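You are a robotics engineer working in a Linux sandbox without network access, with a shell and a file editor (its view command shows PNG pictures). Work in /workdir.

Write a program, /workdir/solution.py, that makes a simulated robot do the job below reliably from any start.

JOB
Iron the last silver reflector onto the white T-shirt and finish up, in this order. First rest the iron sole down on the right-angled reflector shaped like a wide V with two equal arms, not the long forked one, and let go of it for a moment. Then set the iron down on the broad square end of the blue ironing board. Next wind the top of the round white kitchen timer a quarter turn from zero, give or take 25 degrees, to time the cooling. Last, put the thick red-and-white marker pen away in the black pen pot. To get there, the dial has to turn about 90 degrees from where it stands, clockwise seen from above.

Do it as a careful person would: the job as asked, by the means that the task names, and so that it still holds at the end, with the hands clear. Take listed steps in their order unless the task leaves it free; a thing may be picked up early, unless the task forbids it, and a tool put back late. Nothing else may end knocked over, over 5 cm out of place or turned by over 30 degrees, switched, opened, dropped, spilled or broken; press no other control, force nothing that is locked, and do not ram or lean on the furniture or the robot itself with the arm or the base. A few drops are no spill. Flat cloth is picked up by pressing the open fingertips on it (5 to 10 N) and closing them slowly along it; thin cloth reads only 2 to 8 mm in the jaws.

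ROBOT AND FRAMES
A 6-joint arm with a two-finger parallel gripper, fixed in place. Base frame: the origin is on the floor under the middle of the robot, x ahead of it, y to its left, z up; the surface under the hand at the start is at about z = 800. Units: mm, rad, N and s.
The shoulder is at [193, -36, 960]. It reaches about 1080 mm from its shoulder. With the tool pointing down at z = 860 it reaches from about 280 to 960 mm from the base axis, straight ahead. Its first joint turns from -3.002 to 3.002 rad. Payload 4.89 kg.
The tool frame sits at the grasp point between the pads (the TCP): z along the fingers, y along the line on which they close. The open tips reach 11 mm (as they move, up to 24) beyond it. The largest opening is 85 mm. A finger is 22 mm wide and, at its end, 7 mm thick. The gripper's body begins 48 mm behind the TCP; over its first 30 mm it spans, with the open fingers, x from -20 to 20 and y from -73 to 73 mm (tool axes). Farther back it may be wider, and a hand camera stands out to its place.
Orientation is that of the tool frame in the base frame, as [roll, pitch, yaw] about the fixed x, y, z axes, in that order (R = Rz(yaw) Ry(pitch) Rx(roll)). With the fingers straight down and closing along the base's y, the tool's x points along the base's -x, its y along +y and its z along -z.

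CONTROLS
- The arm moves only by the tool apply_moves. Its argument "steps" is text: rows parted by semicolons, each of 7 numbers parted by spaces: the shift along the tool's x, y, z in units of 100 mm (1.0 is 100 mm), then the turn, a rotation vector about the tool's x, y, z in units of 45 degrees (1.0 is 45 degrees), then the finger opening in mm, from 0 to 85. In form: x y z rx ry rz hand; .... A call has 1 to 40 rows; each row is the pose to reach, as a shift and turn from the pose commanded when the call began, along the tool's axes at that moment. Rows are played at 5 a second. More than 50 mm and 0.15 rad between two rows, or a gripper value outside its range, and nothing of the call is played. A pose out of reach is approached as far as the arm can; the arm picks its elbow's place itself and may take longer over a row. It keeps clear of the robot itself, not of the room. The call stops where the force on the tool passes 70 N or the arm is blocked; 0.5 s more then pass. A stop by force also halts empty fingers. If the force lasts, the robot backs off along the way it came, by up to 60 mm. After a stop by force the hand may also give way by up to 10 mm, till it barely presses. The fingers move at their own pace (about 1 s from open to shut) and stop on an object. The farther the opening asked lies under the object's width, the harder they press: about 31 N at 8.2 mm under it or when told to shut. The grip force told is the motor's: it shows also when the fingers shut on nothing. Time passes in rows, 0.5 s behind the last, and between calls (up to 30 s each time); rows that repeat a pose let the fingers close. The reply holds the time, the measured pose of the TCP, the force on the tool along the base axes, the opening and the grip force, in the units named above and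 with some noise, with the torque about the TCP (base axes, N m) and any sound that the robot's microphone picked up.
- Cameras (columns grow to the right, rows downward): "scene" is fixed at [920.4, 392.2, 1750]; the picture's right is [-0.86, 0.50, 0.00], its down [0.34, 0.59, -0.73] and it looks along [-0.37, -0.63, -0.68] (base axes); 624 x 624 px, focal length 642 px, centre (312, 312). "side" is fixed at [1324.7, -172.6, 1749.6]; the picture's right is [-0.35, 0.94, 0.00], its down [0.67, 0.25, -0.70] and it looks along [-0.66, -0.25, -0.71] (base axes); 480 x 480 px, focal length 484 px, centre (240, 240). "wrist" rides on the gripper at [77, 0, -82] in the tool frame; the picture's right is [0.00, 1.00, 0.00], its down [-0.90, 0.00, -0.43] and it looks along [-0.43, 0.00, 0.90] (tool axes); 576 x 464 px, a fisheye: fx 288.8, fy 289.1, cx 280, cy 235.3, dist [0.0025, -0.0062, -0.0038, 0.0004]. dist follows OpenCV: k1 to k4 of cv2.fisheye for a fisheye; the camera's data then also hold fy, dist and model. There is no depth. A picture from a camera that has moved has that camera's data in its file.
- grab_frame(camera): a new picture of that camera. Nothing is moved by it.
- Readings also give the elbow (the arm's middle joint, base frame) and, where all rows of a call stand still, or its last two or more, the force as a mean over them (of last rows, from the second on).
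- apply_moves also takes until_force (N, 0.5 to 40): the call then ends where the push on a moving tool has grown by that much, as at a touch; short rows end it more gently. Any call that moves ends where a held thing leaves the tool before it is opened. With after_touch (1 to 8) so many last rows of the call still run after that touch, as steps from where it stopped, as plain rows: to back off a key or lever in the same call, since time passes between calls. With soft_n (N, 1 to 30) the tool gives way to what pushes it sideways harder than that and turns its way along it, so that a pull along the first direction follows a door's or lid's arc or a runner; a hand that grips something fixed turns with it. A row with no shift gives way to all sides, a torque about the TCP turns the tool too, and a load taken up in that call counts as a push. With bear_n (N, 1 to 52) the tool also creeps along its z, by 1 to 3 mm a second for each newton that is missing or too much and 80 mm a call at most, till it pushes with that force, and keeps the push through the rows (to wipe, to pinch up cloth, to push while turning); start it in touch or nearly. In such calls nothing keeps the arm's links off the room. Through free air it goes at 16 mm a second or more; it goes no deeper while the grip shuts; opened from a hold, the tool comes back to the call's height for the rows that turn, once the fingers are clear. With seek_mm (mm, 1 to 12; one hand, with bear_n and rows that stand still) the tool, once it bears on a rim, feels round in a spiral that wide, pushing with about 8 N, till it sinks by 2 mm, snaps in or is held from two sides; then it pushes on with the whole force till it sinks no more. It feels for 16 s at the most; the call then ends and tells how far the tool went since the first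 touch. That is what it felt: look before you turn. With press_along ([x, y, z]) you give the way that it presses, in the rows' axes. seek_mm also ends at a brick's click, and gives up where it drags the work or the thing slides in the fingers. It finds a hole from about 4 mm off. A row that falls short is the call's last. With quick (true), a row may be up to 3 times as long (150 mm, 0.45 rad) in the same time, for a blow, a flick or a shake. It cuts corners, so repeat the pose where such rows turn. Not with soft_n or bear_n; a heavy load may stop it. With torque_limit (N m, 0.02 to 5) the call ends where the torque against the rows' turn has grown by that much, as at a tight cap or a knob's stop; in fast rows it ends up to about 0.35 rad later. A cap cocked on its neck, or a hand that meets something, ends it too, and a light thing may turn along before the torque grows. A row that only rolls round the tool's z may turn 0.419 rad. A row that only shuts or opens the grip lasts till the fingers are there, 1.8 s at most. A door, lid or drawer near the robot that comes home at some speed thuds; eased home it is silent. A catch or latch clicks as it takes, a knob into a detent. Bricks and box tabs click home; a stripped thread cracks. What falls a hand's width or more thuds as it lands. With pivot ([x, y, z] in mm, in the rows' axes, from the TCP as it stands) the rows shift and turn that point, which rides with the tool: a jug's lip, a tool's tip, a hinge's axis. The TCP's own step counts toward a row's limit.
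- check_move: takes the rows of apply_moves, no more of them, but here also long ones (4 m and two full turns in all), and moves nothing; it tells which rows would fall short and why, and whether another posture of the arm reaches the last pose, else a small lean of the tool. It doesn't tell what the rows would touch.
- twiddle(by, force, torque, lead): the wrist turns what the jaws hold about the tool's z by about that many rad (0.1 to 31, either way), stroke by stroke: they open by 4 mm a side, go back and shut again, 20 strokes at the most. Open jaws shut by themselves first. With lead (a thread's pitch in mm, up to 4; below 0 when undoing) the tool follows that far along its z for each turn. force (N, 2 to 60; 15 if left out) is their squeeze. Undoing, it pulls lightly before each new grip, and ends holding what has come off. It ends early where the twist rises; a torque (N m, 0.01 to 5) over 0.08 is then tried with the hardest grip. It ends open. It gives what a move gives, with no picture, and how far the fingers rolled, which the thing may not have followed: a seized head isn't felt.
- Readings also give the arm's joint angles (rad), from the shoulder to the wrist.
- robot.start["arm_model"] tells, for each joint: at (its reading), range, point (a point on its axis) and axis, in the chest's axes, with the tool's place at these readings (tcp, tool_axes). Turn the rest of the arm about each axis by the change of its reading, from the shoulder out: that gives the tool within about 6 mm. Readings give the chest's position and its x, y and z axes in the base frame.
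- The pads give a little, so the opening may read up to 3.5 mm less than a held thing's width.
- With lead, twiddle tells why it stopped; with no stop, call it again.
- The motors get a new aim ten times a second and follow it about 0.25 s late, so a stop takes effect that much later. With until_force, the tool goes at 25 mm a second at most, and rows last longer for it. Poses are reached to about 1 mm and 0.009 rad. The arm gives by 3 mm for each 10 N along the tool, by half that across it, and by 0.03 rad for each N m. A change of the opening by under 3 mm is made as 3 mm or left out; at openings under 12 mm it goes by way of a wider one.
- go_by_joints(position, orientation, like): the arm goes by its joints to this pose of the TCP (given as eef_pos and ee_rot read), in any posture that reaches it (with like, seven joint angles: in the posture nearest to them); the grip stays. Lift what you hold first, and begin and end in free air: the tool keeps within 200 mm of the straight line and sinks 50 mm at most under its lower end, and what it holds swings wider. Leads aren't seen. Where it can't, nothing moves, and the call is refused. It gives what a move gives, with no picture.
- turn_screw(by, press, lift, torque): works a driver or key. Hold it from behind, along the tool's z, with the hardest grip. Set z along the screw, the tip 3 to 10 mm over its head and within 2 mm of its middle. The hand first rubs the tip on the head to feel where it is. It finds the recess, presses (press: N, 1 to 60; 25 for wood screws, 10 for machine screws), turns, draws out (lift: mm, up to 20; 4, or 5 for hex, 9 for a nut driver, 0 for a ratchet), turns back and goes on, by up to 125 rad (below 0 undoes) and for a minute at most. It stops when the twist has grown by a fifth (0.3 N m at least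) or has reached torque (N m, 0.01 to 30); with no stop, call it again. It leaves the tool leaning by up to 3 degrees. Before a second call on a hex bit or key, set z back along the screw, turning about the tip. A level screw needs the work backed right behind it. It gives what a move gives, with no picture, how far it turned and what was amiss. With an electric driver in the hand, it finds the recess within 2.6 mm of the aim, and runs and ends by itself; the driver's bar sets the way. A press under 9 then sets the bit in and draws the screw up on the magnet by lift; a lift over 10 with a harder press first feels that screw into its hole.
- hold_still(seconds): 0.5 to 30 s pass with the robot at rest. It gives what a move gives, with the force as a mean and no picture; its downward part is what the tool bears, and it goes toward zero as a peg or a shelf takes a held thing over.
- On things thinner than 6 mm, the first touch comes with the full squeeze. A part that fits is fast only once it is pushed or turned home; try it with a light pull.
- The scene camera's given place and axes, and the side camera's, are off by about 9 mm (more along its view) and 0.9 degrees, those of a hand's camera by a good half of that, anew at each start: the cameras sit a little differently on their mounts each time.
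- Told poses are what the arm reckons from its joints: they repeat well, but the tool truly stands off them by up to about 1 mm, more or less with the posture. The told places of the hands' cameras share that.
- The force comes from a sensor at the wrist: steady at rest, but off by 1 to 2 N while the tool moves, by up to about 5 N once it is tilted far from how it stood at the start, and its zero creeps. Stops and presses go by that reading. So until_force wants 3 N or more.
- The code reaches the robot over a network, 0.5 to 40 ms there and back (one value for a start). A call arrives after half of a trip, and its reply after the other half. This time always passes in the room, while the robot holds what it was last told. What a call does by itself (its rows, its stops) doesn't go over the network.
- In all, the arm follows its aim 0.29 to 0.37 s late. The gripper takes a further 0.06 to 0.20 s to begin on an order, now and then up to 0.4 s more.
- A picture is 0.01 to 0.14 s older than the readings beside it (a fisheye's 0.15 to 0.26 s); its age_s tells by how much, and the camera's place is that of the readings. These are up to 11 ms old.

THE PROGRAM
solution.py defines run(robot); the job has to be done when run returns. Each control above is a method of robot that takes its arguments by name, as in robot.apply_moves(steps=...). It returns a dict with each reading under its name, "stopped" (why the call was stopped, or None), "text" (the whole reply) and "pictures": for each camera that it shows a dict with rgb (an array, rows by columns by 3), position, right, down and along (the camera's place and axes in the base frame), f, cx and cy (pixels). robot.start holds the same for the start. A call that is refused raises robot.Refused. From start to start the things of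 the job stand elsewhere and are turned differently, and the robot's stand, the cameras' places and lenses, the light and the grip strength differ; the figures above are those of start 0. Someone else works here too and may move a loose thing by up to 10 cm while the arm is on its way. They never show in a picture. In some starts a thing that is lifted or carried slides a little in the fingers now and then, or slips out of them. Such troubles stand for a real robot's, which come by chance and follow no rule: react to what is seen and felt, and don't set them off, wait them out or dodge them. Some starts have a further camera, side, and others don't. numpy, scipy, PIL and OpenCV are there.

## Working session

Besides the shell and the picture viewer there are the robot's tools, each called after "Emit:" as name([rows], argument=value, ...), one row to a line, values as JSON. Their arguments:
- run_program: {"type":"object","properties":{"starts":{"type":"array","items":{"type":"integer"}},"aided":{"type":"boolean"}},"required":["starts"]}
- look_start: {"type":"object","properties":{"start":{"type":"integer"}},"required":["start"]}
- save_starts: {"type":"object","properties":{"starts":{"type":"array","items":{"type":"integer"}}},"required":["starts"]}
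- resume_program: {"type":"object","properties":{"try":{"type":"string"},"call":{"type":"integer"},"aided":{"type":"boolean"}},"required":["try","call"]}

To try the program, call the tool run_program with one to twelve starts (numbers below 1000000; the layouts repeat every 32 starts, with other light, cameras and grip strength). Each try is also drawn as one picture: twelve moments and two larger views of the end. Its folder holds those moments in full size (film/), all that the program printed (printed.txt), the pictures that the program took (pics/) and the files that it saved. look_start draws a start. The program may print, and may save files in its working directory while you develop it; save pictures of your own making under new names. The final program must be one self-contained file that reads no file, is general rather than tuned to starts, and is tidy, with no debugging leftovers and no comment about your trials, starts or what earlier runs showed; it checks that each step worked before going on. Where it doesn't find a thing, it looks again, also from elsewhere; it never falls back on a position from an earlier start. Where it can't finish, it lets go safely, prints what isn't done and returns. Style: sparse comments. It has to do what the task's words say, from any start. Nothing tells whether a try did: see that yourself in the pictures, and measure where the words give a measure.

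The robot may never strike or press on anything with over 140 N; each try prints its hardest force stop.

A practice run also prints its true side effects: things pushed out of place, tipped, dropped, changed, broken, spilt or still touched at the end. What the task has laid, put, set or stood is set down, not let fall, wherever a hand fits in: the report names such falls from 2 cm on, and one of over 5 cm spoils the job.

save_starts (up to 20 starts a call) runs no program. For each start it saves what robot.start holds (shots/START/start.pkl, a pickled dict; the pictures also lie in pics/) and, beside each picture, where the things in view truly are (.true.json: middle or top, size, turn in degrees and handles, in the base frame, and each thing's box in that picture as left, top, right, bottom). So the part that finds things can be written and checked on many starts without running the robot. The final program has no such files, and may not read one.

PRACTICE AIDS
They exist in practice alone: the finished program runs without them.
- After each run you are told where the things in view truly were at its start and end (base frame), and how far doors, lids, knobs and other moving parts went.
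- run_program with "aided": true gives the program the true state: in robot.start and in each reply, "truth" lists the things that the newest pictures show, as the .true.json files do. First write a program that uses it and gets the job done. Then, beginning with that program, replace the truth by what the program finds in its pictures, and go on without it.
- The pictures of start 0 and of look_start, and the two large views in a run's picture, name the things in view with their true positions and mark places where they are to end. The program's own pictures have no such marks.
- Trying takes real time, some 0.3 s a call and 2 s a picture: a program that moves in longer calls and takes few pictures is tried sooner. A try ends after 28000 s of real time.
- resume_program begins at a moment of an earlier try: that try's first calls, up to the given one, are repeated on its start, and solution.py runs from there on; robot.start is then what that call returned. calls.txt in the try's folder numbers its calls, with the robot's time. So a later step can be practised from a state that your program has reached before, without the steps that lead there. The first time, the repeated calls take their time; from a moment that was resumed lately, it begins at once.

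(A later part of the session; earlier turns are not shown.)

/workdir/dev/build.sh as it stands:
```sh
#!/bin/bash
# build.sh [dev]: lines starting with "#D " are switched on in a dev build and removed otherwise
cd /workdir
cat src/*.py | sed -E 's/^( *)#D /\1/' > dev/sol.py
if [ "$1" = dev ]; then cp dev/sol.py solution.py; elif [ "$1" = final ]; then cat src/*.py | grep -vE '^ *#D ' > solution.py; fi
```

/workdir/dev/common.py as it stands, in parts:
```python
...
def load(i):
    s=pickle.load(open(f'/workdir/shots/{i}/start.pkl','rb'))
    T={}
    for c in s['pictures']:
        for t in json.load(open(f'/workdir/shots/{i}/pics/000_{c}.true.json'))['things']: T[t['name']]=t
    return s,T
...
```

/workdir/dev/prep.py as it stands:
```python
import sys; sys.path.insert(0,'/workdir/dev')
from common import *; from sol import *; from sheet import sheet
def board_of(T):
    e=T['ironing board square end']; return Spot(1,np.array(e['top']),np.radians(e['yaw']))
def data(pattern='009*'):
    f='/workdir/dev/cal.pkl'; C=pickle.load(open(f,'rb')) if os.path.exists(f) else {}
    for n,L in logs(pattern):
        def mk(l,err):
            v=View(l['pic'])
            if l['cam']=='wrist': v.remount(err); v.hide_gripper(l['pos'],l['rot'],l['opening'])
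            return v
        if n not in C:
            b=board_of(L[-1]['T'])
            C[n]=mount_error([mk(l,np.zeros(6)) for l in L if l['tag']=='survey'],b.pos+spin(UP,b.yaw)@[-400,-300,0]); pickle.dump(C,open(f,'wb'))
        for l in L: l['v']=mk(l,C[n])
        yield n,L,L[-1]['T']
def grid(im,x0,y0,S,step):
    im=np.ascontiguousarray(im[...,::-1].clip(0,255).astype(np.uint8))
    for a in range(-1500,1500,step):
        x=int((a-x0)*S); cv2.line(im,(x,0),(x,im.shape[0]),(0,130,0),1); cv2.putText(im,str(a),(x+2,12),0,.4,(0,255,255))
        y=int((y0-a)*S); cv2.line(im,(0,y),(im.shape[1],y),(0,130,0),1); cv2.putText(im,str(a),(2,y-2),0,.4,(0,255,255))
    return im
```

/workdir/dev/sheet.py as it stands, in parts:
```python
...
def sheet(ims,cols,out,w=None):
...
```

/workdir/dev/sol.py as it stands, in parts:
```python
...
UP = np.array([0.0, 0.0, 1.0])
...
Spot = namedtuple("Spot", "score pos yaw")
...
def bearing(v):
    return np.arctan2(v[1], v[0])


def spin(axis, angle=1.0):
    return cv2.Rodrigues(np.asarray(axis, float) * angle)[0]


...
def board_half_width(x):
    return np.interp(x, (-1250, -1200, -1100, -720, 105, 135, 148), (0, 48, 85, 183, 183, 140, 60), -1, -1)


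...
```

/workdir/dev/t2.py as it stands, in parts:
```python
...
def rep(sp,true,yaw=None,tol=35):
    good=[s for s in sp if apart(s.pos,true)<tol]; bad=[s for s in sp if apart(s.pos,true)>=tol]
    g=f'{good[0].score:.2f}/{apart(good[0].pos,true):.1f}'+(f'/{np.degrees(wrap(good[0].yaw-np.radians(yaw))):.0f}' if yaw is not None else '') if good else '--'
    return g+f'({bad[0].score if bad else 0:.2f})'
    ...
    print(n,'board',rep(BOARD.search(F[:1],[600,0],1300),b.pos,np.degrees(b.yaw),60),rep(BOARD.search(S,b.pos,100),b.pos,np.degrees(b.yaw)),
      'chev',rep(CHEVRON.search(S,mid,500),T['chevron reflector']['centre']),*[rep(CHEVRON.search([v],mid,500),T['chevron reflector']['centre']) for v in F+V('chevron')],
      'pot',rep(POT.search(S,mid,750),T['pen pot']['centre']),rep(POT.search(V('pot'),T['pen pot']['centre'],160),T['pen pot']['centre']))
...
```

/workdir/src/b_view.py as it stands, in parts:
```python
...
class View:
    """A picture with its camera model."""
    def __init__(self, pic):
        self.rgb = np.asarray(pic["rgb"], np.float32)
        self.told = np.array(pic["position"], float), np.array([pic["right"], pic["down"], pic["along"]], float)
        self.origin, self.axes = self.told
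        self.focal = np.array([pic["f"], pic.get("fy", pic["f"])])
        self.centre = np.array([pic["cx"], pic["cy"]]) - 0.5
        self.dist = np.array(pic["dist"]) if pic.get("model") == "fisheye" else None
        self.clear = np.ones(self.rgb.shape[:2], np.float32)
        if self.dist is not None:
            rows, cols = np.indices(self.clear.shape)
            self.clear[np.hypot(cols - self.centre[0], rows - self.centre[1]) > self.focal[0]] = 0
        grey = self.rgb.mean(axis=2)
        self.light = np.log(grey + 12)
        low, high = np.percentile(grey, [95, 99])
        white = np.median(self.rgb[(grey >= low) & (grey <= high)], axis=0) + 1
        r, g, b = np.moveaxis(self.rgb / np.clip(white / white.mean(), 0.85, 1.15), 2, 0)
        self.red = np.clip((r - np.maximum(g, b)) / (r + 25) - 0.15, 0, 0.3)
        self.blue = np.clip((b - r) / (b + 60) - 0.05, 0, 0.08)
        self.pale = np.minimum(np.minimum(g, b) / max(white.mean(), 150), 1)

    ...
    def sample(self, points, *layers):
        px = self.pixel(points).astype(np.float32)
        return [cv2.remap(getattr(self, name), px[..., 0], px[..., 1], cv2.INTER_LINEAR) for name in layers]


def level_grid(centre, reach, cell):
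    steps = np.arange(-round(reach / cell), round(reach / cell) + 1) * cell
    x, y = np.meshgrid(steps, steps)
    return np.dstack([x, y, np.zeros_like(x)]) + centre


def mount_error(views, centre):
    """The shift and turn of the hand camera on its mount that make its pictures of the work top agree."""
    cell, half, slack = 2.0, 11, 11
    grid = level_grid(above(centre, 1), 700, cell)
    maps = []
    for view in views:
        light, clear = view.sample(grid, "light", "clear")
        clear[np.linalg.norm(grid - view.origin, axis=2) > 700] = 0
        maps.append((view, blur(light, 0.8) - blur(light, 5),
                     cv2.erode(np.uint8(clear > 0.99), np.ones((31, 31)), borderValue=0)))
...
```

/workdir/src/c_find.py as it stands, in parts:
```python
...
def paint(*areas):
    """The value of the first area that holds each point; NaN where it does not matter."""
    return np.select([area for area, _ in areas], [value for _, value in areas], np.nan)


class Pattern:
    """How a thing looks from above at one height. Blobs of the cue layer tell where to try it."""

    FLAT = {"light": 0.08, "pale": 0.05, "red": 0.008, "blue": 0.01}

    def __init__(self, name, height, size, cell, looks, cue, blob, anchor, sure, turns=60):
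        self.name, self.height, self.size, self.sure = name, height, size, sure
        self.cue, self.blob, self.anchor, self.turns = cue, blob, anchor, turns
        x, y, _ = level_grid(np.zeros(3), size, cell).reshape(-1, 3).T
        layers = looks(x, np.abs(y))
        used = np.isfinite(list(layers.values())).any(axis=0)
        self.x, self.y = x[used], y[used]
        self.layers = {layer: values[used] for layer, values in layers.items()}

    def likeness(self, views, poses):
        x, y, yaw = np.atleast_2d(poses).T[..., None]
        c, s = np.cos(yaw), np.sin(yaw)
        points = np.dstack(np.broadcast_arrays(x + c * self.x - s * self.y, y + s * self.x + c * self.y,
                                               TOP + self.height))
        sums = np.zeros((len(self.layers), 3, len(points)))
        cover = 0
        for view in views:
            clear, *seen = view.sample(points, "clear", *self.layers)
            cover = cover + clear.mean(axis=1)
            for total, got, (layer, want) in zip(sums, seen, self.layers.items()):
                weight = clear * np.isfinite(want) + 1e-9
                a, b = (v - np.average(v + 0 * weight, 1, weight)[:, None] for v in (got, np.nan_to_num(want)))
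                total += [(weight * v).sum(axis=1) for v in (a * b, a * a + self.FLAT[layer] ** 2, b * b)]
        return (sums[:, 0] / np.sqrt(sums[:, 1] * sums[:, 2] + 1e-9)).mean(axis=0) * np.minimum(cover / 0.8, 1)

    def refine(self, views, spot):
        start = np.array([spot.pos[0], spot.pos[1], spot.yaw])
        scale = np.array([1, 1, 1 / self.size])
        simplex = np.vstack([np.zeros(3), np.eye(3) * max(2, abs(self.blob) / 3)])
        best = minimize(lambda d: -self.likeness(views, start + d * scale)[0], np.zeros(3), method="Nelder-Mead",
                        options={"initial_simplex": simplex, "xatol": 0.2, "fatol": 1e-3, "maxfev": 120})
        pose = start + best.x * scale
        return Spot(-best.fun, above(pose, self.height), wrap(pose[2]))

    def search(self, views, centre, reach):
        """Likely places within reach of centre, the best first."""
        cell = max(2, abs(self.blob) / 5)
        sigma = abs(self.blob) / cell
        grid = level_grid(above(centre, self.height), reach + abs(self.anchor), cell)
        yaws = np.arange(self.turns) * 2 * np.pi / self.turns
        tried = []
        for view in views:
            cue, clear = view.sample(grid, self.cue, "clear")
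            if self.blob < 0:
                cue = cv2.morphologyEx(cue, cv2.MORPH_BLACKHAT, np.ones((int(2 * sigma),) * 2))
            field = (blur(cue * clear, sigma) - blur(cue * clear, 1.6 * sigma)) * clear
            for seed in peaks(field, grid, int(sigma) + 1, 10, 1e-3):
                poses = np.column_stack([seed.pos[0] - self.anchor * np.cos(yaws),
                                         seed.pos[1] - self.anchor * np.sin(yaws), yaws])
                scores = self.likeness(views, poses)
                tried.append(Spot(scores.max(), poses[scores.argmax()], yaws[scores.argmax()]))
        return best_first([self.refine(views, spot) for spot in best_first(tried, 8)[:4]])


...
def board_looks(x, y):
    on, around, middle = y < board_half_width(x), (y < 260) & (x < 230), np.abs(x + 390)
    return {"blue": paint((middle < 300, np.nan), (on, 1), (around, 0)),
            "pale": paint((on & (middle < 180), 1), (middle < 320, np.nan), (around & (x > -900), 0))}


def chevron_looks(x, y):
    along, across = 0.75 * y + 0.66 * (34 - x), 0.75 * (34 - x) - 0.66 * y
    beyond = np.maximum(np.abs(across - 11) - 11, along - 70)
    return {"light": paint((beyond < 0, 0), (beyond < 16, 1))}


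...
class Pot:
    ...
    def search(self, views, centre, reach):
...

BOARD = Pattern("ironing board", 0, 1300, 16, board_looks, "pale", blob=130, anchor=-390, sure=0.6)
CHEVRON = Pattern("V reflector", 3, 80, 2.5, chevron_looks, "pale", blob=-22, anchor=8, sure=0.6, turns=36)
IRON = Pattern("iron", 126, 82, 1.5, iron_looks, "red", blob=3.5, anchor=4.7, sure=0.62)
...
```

View /workdir/pics/sv.png

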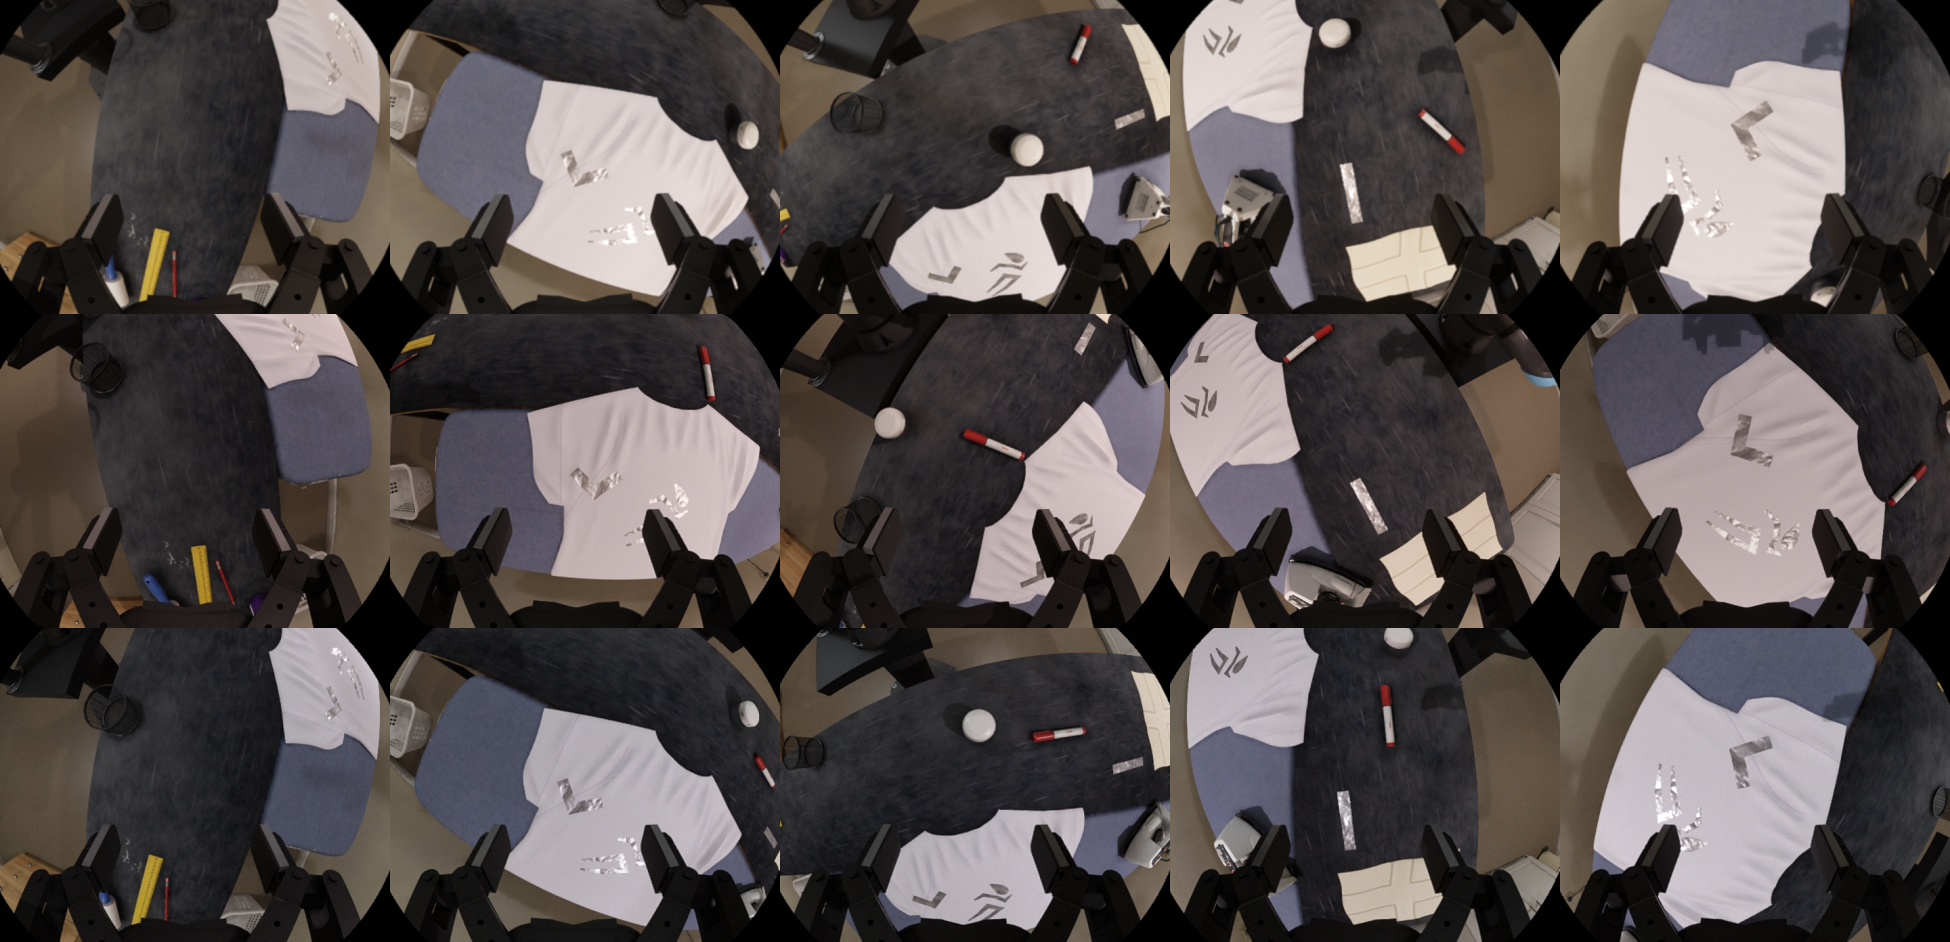

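```bash
cd /workdir && python3 - <<'E'
p='src/b_view.py'; s=open(p).read()
s=s.replace('''        low, high = np''','''        cloth = np.log(cv2.medianBlur(np.uint8(grey), 75) + 12.0).astype(np.float32)
        self.foil = np.minimum(np.abs(self.light - cloth), 0.12)
        low, high = np''')
open(p,'w').write(s)
p='src/c_find.py'; s=open(p).read()
s=s.replace('''                tried.append(Spot(scores.max(), poses[scores.argmax()], yaws[scores.argmax()]))
''','''                for k in np.flatnonzero(scores >= np.maximum(np.roll(scores, 1), np.roll(scores, -1))):
                    tried.append(Spot(scores[k], poses[k], yaws[k]))
''')
s=s.replace('''return {"light": paint((beyond < 0, 0), (beyond < 16, 1))}''','''return {"foil": paint((beyond < 0, 1), (beyond < 16, 0))}''')
s=s.replace('"blue": 0.01}','"blue": 0.01, "foil": 0.01}')
s=s.replace('chevron_looks, "pale", blob=-22,','chevron_looks, "foil", blob=22,')
s=s.replace('''            if self.blob < 0:
                cue = cv2.morphologyEx(cue, cv2.MORPH_BLACKHAT, np.ones((int(2 * sigma),) * 2))
''','').replace("abs(self.blob)","self.blob")
open(p,'w').write(s)
E
dev/build.sh; cat > dev/t3.py <<'E'
from t2 import *
for i in range(40):
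    s,T=load(i); b=board_of(T); t0=time.time()
    F=[View(s['pictures'][c]) for c in ('scene','side')]
    mid=b.pos+spin(UP,b.yaw)@[-390,0,0]
    print(i,*[rep(BOARD.search(v,[500,0],1000),b.pos,np.degrees(b.yaw),120) for v in ([F[0]],[F[1]])],*[rep(CHEVRON.search([v],mid,300),T['chevron reflector']['centre'],tol=60) for v in F],round(time.time()-t0,1))
for n,L,T in data('009*'):
    b=board_of(T); mid=b.pos+spin(UP,b.yaw)@[-390,0,0]
    V=lambda tag:[l['v'] for l in L if l['tag']==tag]
    S=V('survey'); r=BOARD.search(S,mid,300)
    print(n,rep(r,b.pos,np.degrees(b.yaw)),((r[0].pos-b.pos)@spin(UP,b.yaw)).round(),*[rep(CHEVRON.search([v],mid,300),T['chevron reflector']['centre']) for v in S+V('chevron')],'pool',rep(CHEVRON.search(S,mid,300),T['chevron reflector']['centre']))
E
python3 dev/t3.py
```

```text
0 0.64/37.0/1(0.65) 0.62/11.2/4(0.69) 0.88/33.2(0.52) 0.88/14.3(0.51) 0.6
1 0.75/42.7/-2(0.67) 0.82/7.7/-1(0.67) 0.88/11.9(0.59) 0.88/9.6(0.61) 0.6
2 0.69/15.8/0(0.69) 0.62/38.9/0(0.71) 0.86/17.5(0.52) 0.85/19.9(0.55) 0.7
3 0.65/21.0/2(0.74) 0.81/26.0/-1(0.64) 0.88/19.3(0.57) 0.88/18.2(0.57) 0.7
4 0.83/52.5/-2(0.69) 0.71/61.1/-2(0.67) 0.82/32.8(0.65) 0.87/20.6(0.52) 0.7
5 0.80/39.8/-0(0.61) 0.58/11.2/3(0.72) 0.89/31.1(0.57) 0.83/2.4(0.50) 0.6
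6 0.67/27.9/-1(0.69) 0.78/32.0/-0(0.65) 0.87/13.4(0.67) 0.90/5.3(0.61) 0.7
7 0.85/37.6/-1(0.74) 0.85/15.4/-1(0.75) 0.86/37.1(0.52) 0.82/9.6(0.53) 0.7
8 0.80/6.4/-0(0.70) 0.81/18.0/-2(0.67) 0.86/15.1(0.48) 0.85/11.3(0.50) 0.7
9 0.80/25.3/-1(0.67) 0.81/31.7/-2(0.67) 0.87/29.0(0.58) 0.80/13.0(0.53) 0.5
10 0.57/2.5/-0(0.69) 0.78/14.2/-2(0.64) 0.85/13.2(0.60) 0.84/3.4(0.55) 0.6
11 0.84/8.7/-2(0.69) 0.82/36.0/-1(0.70) 0.86/10.4(0.59) 0.88/28.1(0.50) 0.6
12 0.84/9.9/-0(0.64) 0.69/21.9/-0(0.70) 0.92/11.4(0.55) 0.81/12.8(0.57) 0.7
13 0.81/11.7/-1(0.71) 0.84/15.8/-1(0.73) 0.84/11.0(0.53) 0.70/0.3(0.50) 0.7
14 0.79/10.5/-2(0.69) 0.61/21.2/6(0.67) 0.83/13.8(0.54) 0.82/21.2(0.51) 0.7
15 0.82/33.7/-1(0.76) 0.85/25.0/-2(0.72) 0.86/13.7(0.52) 0.84/11.9(0.49) 0.7
16 0.62/28.6/0(0.70) 0.66/17.6/0(0.63) 0.93/21.5(0.65) 0.84/32.1(0.50) 0.6
17 0.86/31.9/-2(0.72) 0.71/29.1/0(0.69) 0.87/17.9(0.63) 0.89/40.0(0.53) 0.7
18 0.76/16.5/0(0.70) 0.81/14.0/-1(0.68) 0.88/12.5(0.53) 0.87/7.9(0.51) 0.7
19 0.80/8.2/-0(0.71) 0.71/12.6/-1(0.69) --(0.56) 0.82/10.3(0.50) 0.7
20 0.81/26.6/-1(0.71) 0.87/7.1/-1(0.73) 0.85/17.7(0.60) 0.88/11.8(0.54) 0.7
21 0.84/5.5/0(0.75) 0.82/14.4/-1(0.71) --(0.57) 0.69/14.7(0.54) 0.7
22 0.84/10.3/1(0.66) 0.68/10.0/4(0.73) 0.88/15.6(0.55) 0.81/4.9(0.47) 0.7
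23 0.84/14.2/-0(0.73) 0.83/7.0/-1(0.63) 0.87/14.0(0.53) 0.89/6.0(0.49) 0.7
24 0.79/70.4/-2(0.69) 0.88/9.7/-1(0.70) 0.89/55.1(0.47) 0.87/14.5(0.55) 0.7
25 0.77/16.7/-0(0.63) 0.66/5.6/0(0.71) 0.91/5.5(0.56) 0.89/4.7(0.55) 0.6
26 0.81/17.2/-3(0.64) 0.67/21.5/-1(0.70) 0.90/7.9(0.59) 0.85/13.0(0.53) 0.7
27 0.81/17.5/-2(0.68) 0.68/8.9/6(0.69) 0.85/9.4(0.56) 0.88/1.4(0.52) 0.7
28 0.64/13.2/-1(0.68) 0.59/23.3/0(0.68) 0.86/20.2(0.61) 0.87/17.6(0.50) 0.6
29 0.75/38.1/1(0.65) 0.82/11.9/-1(0.65) 0.91/7.8(0.60) 0.90/5.4(0.52) 0.7
30 0.83/15.7/-1(0.73) 0.86/3.8/-1(0.76) 0.88/3.4(0.54) 0.81/8.4(0.53) 0.6
31 0.68/32.2/-0(0.70) 0.67/68.6/-1(0.69) 0.83/29.6(0.41) 0.87/46.3(0.57) 0.6
32 0.62/39.1/1(0.69) 0.74/29.8/-1(0.65) 0.87/22.8(0.66) 0.74/24.6(0.53) 0.7
33 0.80/13.1/-1(0.67) 0.77/11.2/-1(0.67) 0.81/19.1(0.52) 0.87/12.0(0.48) 0.7
34 0.63/22.1/5(0.70) 0.65/12.1/5(0.70) 0.89/6.6(0.56) 0.85/9.8(0.59) 0.7
35 0.84/25.4/-0(0.68) 0.81/16.5/-1(0.65) 0.87/14.4(0.56) 0.80/6.9(0.53) 0.7
36 0.65/17.9/0(0.68) 0.82/42.5/-1(0.73) 0.86/16.9(0.53) 0.89/19.3(0.59) 0.6
37 0.71/10.8/-1(0.69) 0.82/13.0/-1(0.65) 0.86/4.5(0.57) 0.88/1.1(0.56) 0.6
38 0.73/19.3/1(0.66) 0.79/29.2/-1(0.67) 0.86/16.0(0.64) 0.87/21.0(0.50) 0.6
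39 0.84/28.5/-1(0.75) 0.85/3.5/-2(0.74) 0.81/17.3(0.59) 0.86/13.1(0.50) 0.6
009_start1 0.81/20.4/-3(0.73) [ -9. -18.   0.] 0.77/6.9(0.53) 0.83/1.7(0.50) 0.89/1.4(0.47) --(0.56) 0.91/4.5(0.49) pool 0.78/1.7(0.47)
009_start15 0.81/14.8/0(0.75) [-10. -11.   0.] 0.79/1.0(0.56) 0.82/1.8(0.59) --(0.61) --(0.53) 0.89/0.1(0.59) pool 0.81/1.5(0.56)
009_start21 0.86/12.8/-2(0.79) [-9. -9.  0.] 0.83/2.8(0.51) 0.87/4.7(0.59) 0.90/3.5(0.48) --(0.49) 0.91/1.6(0.55) pool 0.84/3.3(0.59)
009_start23 0.87/10.7/-2(0.77) [  2. -10.   0.] 0.81/1.5(0.53) 0.85/4.0(0.60) 0.42/28.5(0.51) --(0.50) 0.91/1.6(0.53) pool 0.82/2.9(0.59)
009_start3 0.86/14.1/-2(0.74) [-11.  -8.   0.] 0.79/2.1(0.51) 0.82/3.8(0.50) 0.90/4.6(0.57) --(0.48) 0.90/1.4(0.48) pool 0.81/3.8(0.50)
009_start30 0.83/9.6/-1(0.75) [-6. -7.  0.] 0.80/4.0(0.60) 0.85/4.5(0.48) 0.91/4.5(0.55) --(0.52) 0.90/1.3(0.51) pool 0.83/4.2(0.48)
009_start7 0.84/14.8/-2(0.74) [ -1. -15.   0.] 0.76/3.6(0.49) 0.84/2.1(0.52) --(0.53) --(0.57) 0.91/4.0(0.54) pool 0.80/2.7(0.45)
009_start9 0.84/22.1/-2(0.75) [-13. -18.   0.] 0.73/3.0(0.49) 0.79/0.1(0.58) --(0.46) --(0.50) 0.88/3.1(0.54) pool 0.74/1.2(0.47)
```

```bash
cd /workdir && python3 - <<'E'
p='src/c_find.py'; s=open(p).read()
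s=s.replace("anchor, sure, turns=60):","anchor, sure, turns=60, needed=0.8):")
s=s.replace("self.cue, self.blob, self.anchor, self.turns = cue, blob, anchor, turns","self.cue, self.blob, self.anchor, self.turns, self.needed = cue, blob, anchor, turns, needed")
s=s.replace("x, y, _ = level_grid(np.zeros(3), size, cell).reshape(-1, 3).T","x, y, _ = spin(UP, 0.3) @ level_grid(np.zeros(3), size, cell).reshape(-1, 3).T")
s=s.replace('''        return (sums[:, 0] / np.sqrt(sums[:, 1] * sums[:, 2] + 1e-9)).mean(axis=0) * np.minimum(cover / 0.8, 1)''','''        match = (sums[:, 0] / np.sqrt(sums[:, 1] * sums[:, 2] + 1e-9)).mean(axis=0)
        return match * np.minimum(cover / self.needed, 1)''')
s=s.replace("(y < 260) & (x < 230), np.abs(x + 390)","(y < 240) & (np.abs(x + 390) < 860), np.abs(x + 390)")
s=s.replace("(around & (x > -900), 0)","(around & (middle < 450), 0)")
s=s.replace("anchor=-390, sure=0.6)","anchor=-390, sure=0.6, needed=0.4)")
open(p,'w').write(s)
E
dev/build.sh; cat > dev/t3.py <<'E'
from t2 import *
out=[]
for i in range(40):
    s,T=load(i); b=board_of(T); t0=time.time()
    F=[View(s['pictures'][c]) for c in ('scene','side')]
    out+= [str(i)+':']+[rep(BOARD.search(v,[500,0],1000),b.pos,np.degrees(b.yaw),120) for v in ([F[0]],[F[1]])]
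print(*out)
for n,L,T in data('009*'):
    b=board_of(T); mid=b.pos+spin(UP,b.yaw)@[-390,0,0]
    V=lambda tag:[l['v'] for l in L if l['tag']==tag]
    S=V('survey'); r=BOARD.search(S,mid,300)
    print(n,rep(r,b.pos,np.degrees(b.yaw)),((r[0].pos-b.pos)@spin(UP,b.yaw)).round())
E
python3 dev/t3.py
```

```text
0: 0.79/45.5/-0(0.62) 0.80/24.1/-1(0.68) 1: 0.82/15.3/-2(0.67) 0.84/7.7/-1(0.63) 2: 0.84/23.0/-1(0.66) 0.82/40.0/-0(0.67) 3: 0.86/18.9/-1(0.70) 0.82/24.6/-0(0.67) 4: 0.85/48.8/-2(0.65) 0.82/22.6/-2(0.69) 5: 0.79/38.0/-0(0.64) 0.84/23.0/0(0.71) 6: 0.82/22.4/-1(0.69) 0.84/10.7/-1(0.63) 7: 0.86/28.9/-1(0.74) 0.85/9.4/-1(0.77) 8: 0.85/16.5/-1(0.69) 0.85/12.5/-1(0.68) 9: 0.80/29.2/-1(0.67) 0.84/21.8/-1(0.67) 10: 0.80/7.3/0(0.66) 0.81/5.9/-1(0.64) 11: 0.86/8.2/-2(0.67) 0.83/35.9/-2(0.67) 12: 0.84/15.2/-0(0.63) 0.71/32.2/-3(0.66) 13: 0.81/8.5/-2(0.72) 0.84/15.6/-1(0.73) 14: 0.80/10.4/-2(0.68) 0.78/15.6/-1(0.65) 15: 0.83/33.7/-1(0.79) 0.87/26.6/-2(0.71) 16: 0.82/39.5/1(0.68) 0.75/16.0/-1(0.58) 17: 0.87/28.0/-3(0.73) 0.83/41.2/0(0.72) 18: 0.84/9.9/-1(0.68) 0.85/23.0/-1(0.67) 19: 0.80/10.8/-0(0.76) 0.82/31.2/-1(0.68) 20: 0.85/35.9/-2(0.72) 0.88/9.9/-1(0.71) 21: 0.84/6.4/0(0.77) 0.84/6.2/-1(0.68) 22: 0.85/12.6/1(0.62) 0.88/16.1/-2(0.71) 23: 0.84/13.5/-0(0.70) 0.83/10.9/-0(0.64) 24: 0.72/76.7/-2(0.64) 0.89/13.1/-1(0.70) 25: 0.83/7.5/-0(0.67) 0.84/5.7/-1(0.68) 26: 0.82/15.8/-3(0.63) 0.82/28.5/-1(0.69) 27: 0.86/11.6/-2(0.65) 0.84/3.4/-1(0.69) 28: 0.81/13.4/0(0.66) 0.81/34.3/0(0.66) 29: 0.84/16.1/-1(0.67) 0.83/11.1/-1(0.64) 30: 0.85/10.7/-1(0.72) 0.86/3.6/-1(0.81) 31: 0.81/29.4/-2(0.68) 0.81/75.2/-1(0.67) 32: 0.81/42.7/-0(0.68) 0.80/15.4/-1(0.64) 33: 0.84/2.0/-1(0.63) 0.82/23.2/-2(0.68) 34: 0.80/27.6/-2(0.67) 0.81/6.7/-3(0.67) 35: 0.84/26.3/0(0.66) 0.80/17.0/-1(0.63) 36: 0.82/28.2/-1(0.71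) 0.82/36.6/-1(0.74) 37: 0.80/8.7/-1(0.67) 0.84/13.4/-1(0.65) 38: 0.81/33.5/0(0.66) 0.81/34.9/-1(0.64) 39: 0.84/23.7/-1(0.78) 0.86/8.3/-1(0.74)
009_start1 0.82/17.7/-2(0.72) [ -6. -17.   0.]
009_start15 0.84/11.9/-2(0.75) [ -4. -11.   0.]
009_start21 0.86/13.7/-2(0.79) [ -2. -14.   0.]
009_start23 0.87/10.6/-1(0.76) [ -2. -10.   0.]
009_start3 0.85/16.1/-2(0.73) [-11. -11.   0.]
009_start30 0.84/9.0/-1(0.74) [-1. -9.  0.]
009_start7 0.85/10.3/-2(0.74) [ -1. -10.   0.]
009_start9 0.85/15.7/-2(0.73) [ -1. -16.   0.]
```

```bash
cd /workdir && cat > dev/t4.py <<'E'
from t2 import *
ims=[]
for n,L,T in data('009*'):
    if n.split('start')[1] not in ('1','15','21'): continue
    b=board_of(T); S=.45
    xs=np.arange(-1350,400,1/S); ys=np.arange(300,-330,-1/S); X,Y=np.meshgrid(xs,ys)
    G=np.dstack([X,Y,0*X])@spin(UP,b.yaw).T+b.pos
    acc=0;w=0;bl=0
    for l in L:
        if l['tag'] in('survey','iron'):
            rgb,c,blue=l['v'].sample(G,'rgb','clear','blue'); acc=acc+rgb*c[...,None]; w=w+c; bl=bl+blue*c
    for im in (acc/(w[...,None]+1e-3), np.dstack([bl/(w+1e-3)*3000]*3)):
        im=np.ascontiguousarray(im[...,::-1].clip(0,255).astype(np.uint8))
        m=np.uint8(np.abs(Y)<board_half_width(X)); cs,_=cv2.findContours(m,0,1); cv2.drawContours(im,cs,-1,(0,0,255),1)
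        ims.append(im)
sheet(ims,2,'pics/sv.png')
E
python3 dev/t4.py
```

```text
(no output)
```

View /workdir/pics/sv.png

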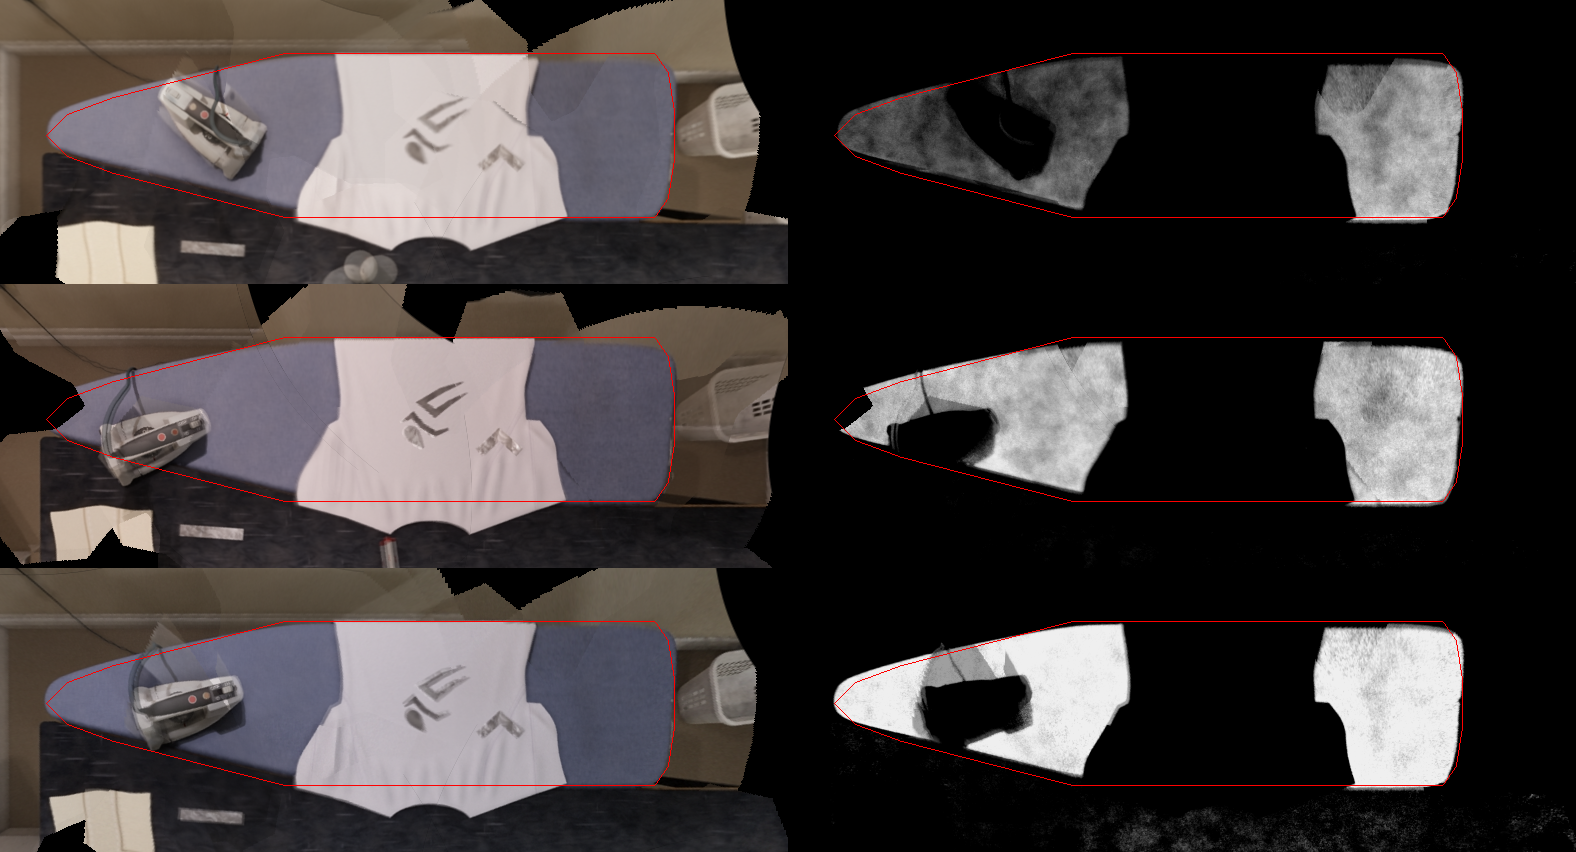

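```bash
cd /workdir && cat > dev/t4.py <<'E'
from t2 import *
ims=[];st=[]
for n,L,T in data('009*'):
    d=np.array(T['dial']['centre'])
    A,Z=np.meshgrid(np.radians(np.arange(0,360,1.)),np.arange(62,0,-.6))
    G=np.dstack([d[0]+31*np.cos(A),d[1]+31*np.sin(A),800+Z])
    row=[]
    for l in L:
        if l['tag'] in('side',):
            v=l['v']; rgb,c=v.sample(G,'rgb','clear'); face=np.cos(A-bearing(v.origin-d))>0.3
            row.append((rgb*(c*face)[...,None])[...,::-1].astype(np.uint8))
            if len(ims)<4: ims.append(l['pic']['rgb'][...,::-1].copy())
    while len(row)<3: row.append(row[0]*0)
    st+=row
sheet(ims,4,'pics/a.png',400); sheet(st,3,'pics/b.png',533)
a=cv2.imread('pics/a.png');b=cv2.imread('pics/b.png'); cv2.imwrite('pics/sv.png',np.vstack([a[:,:1599],b[:160*5]]))
E
python3 dev/t4.py
```

```text
(no output)
```

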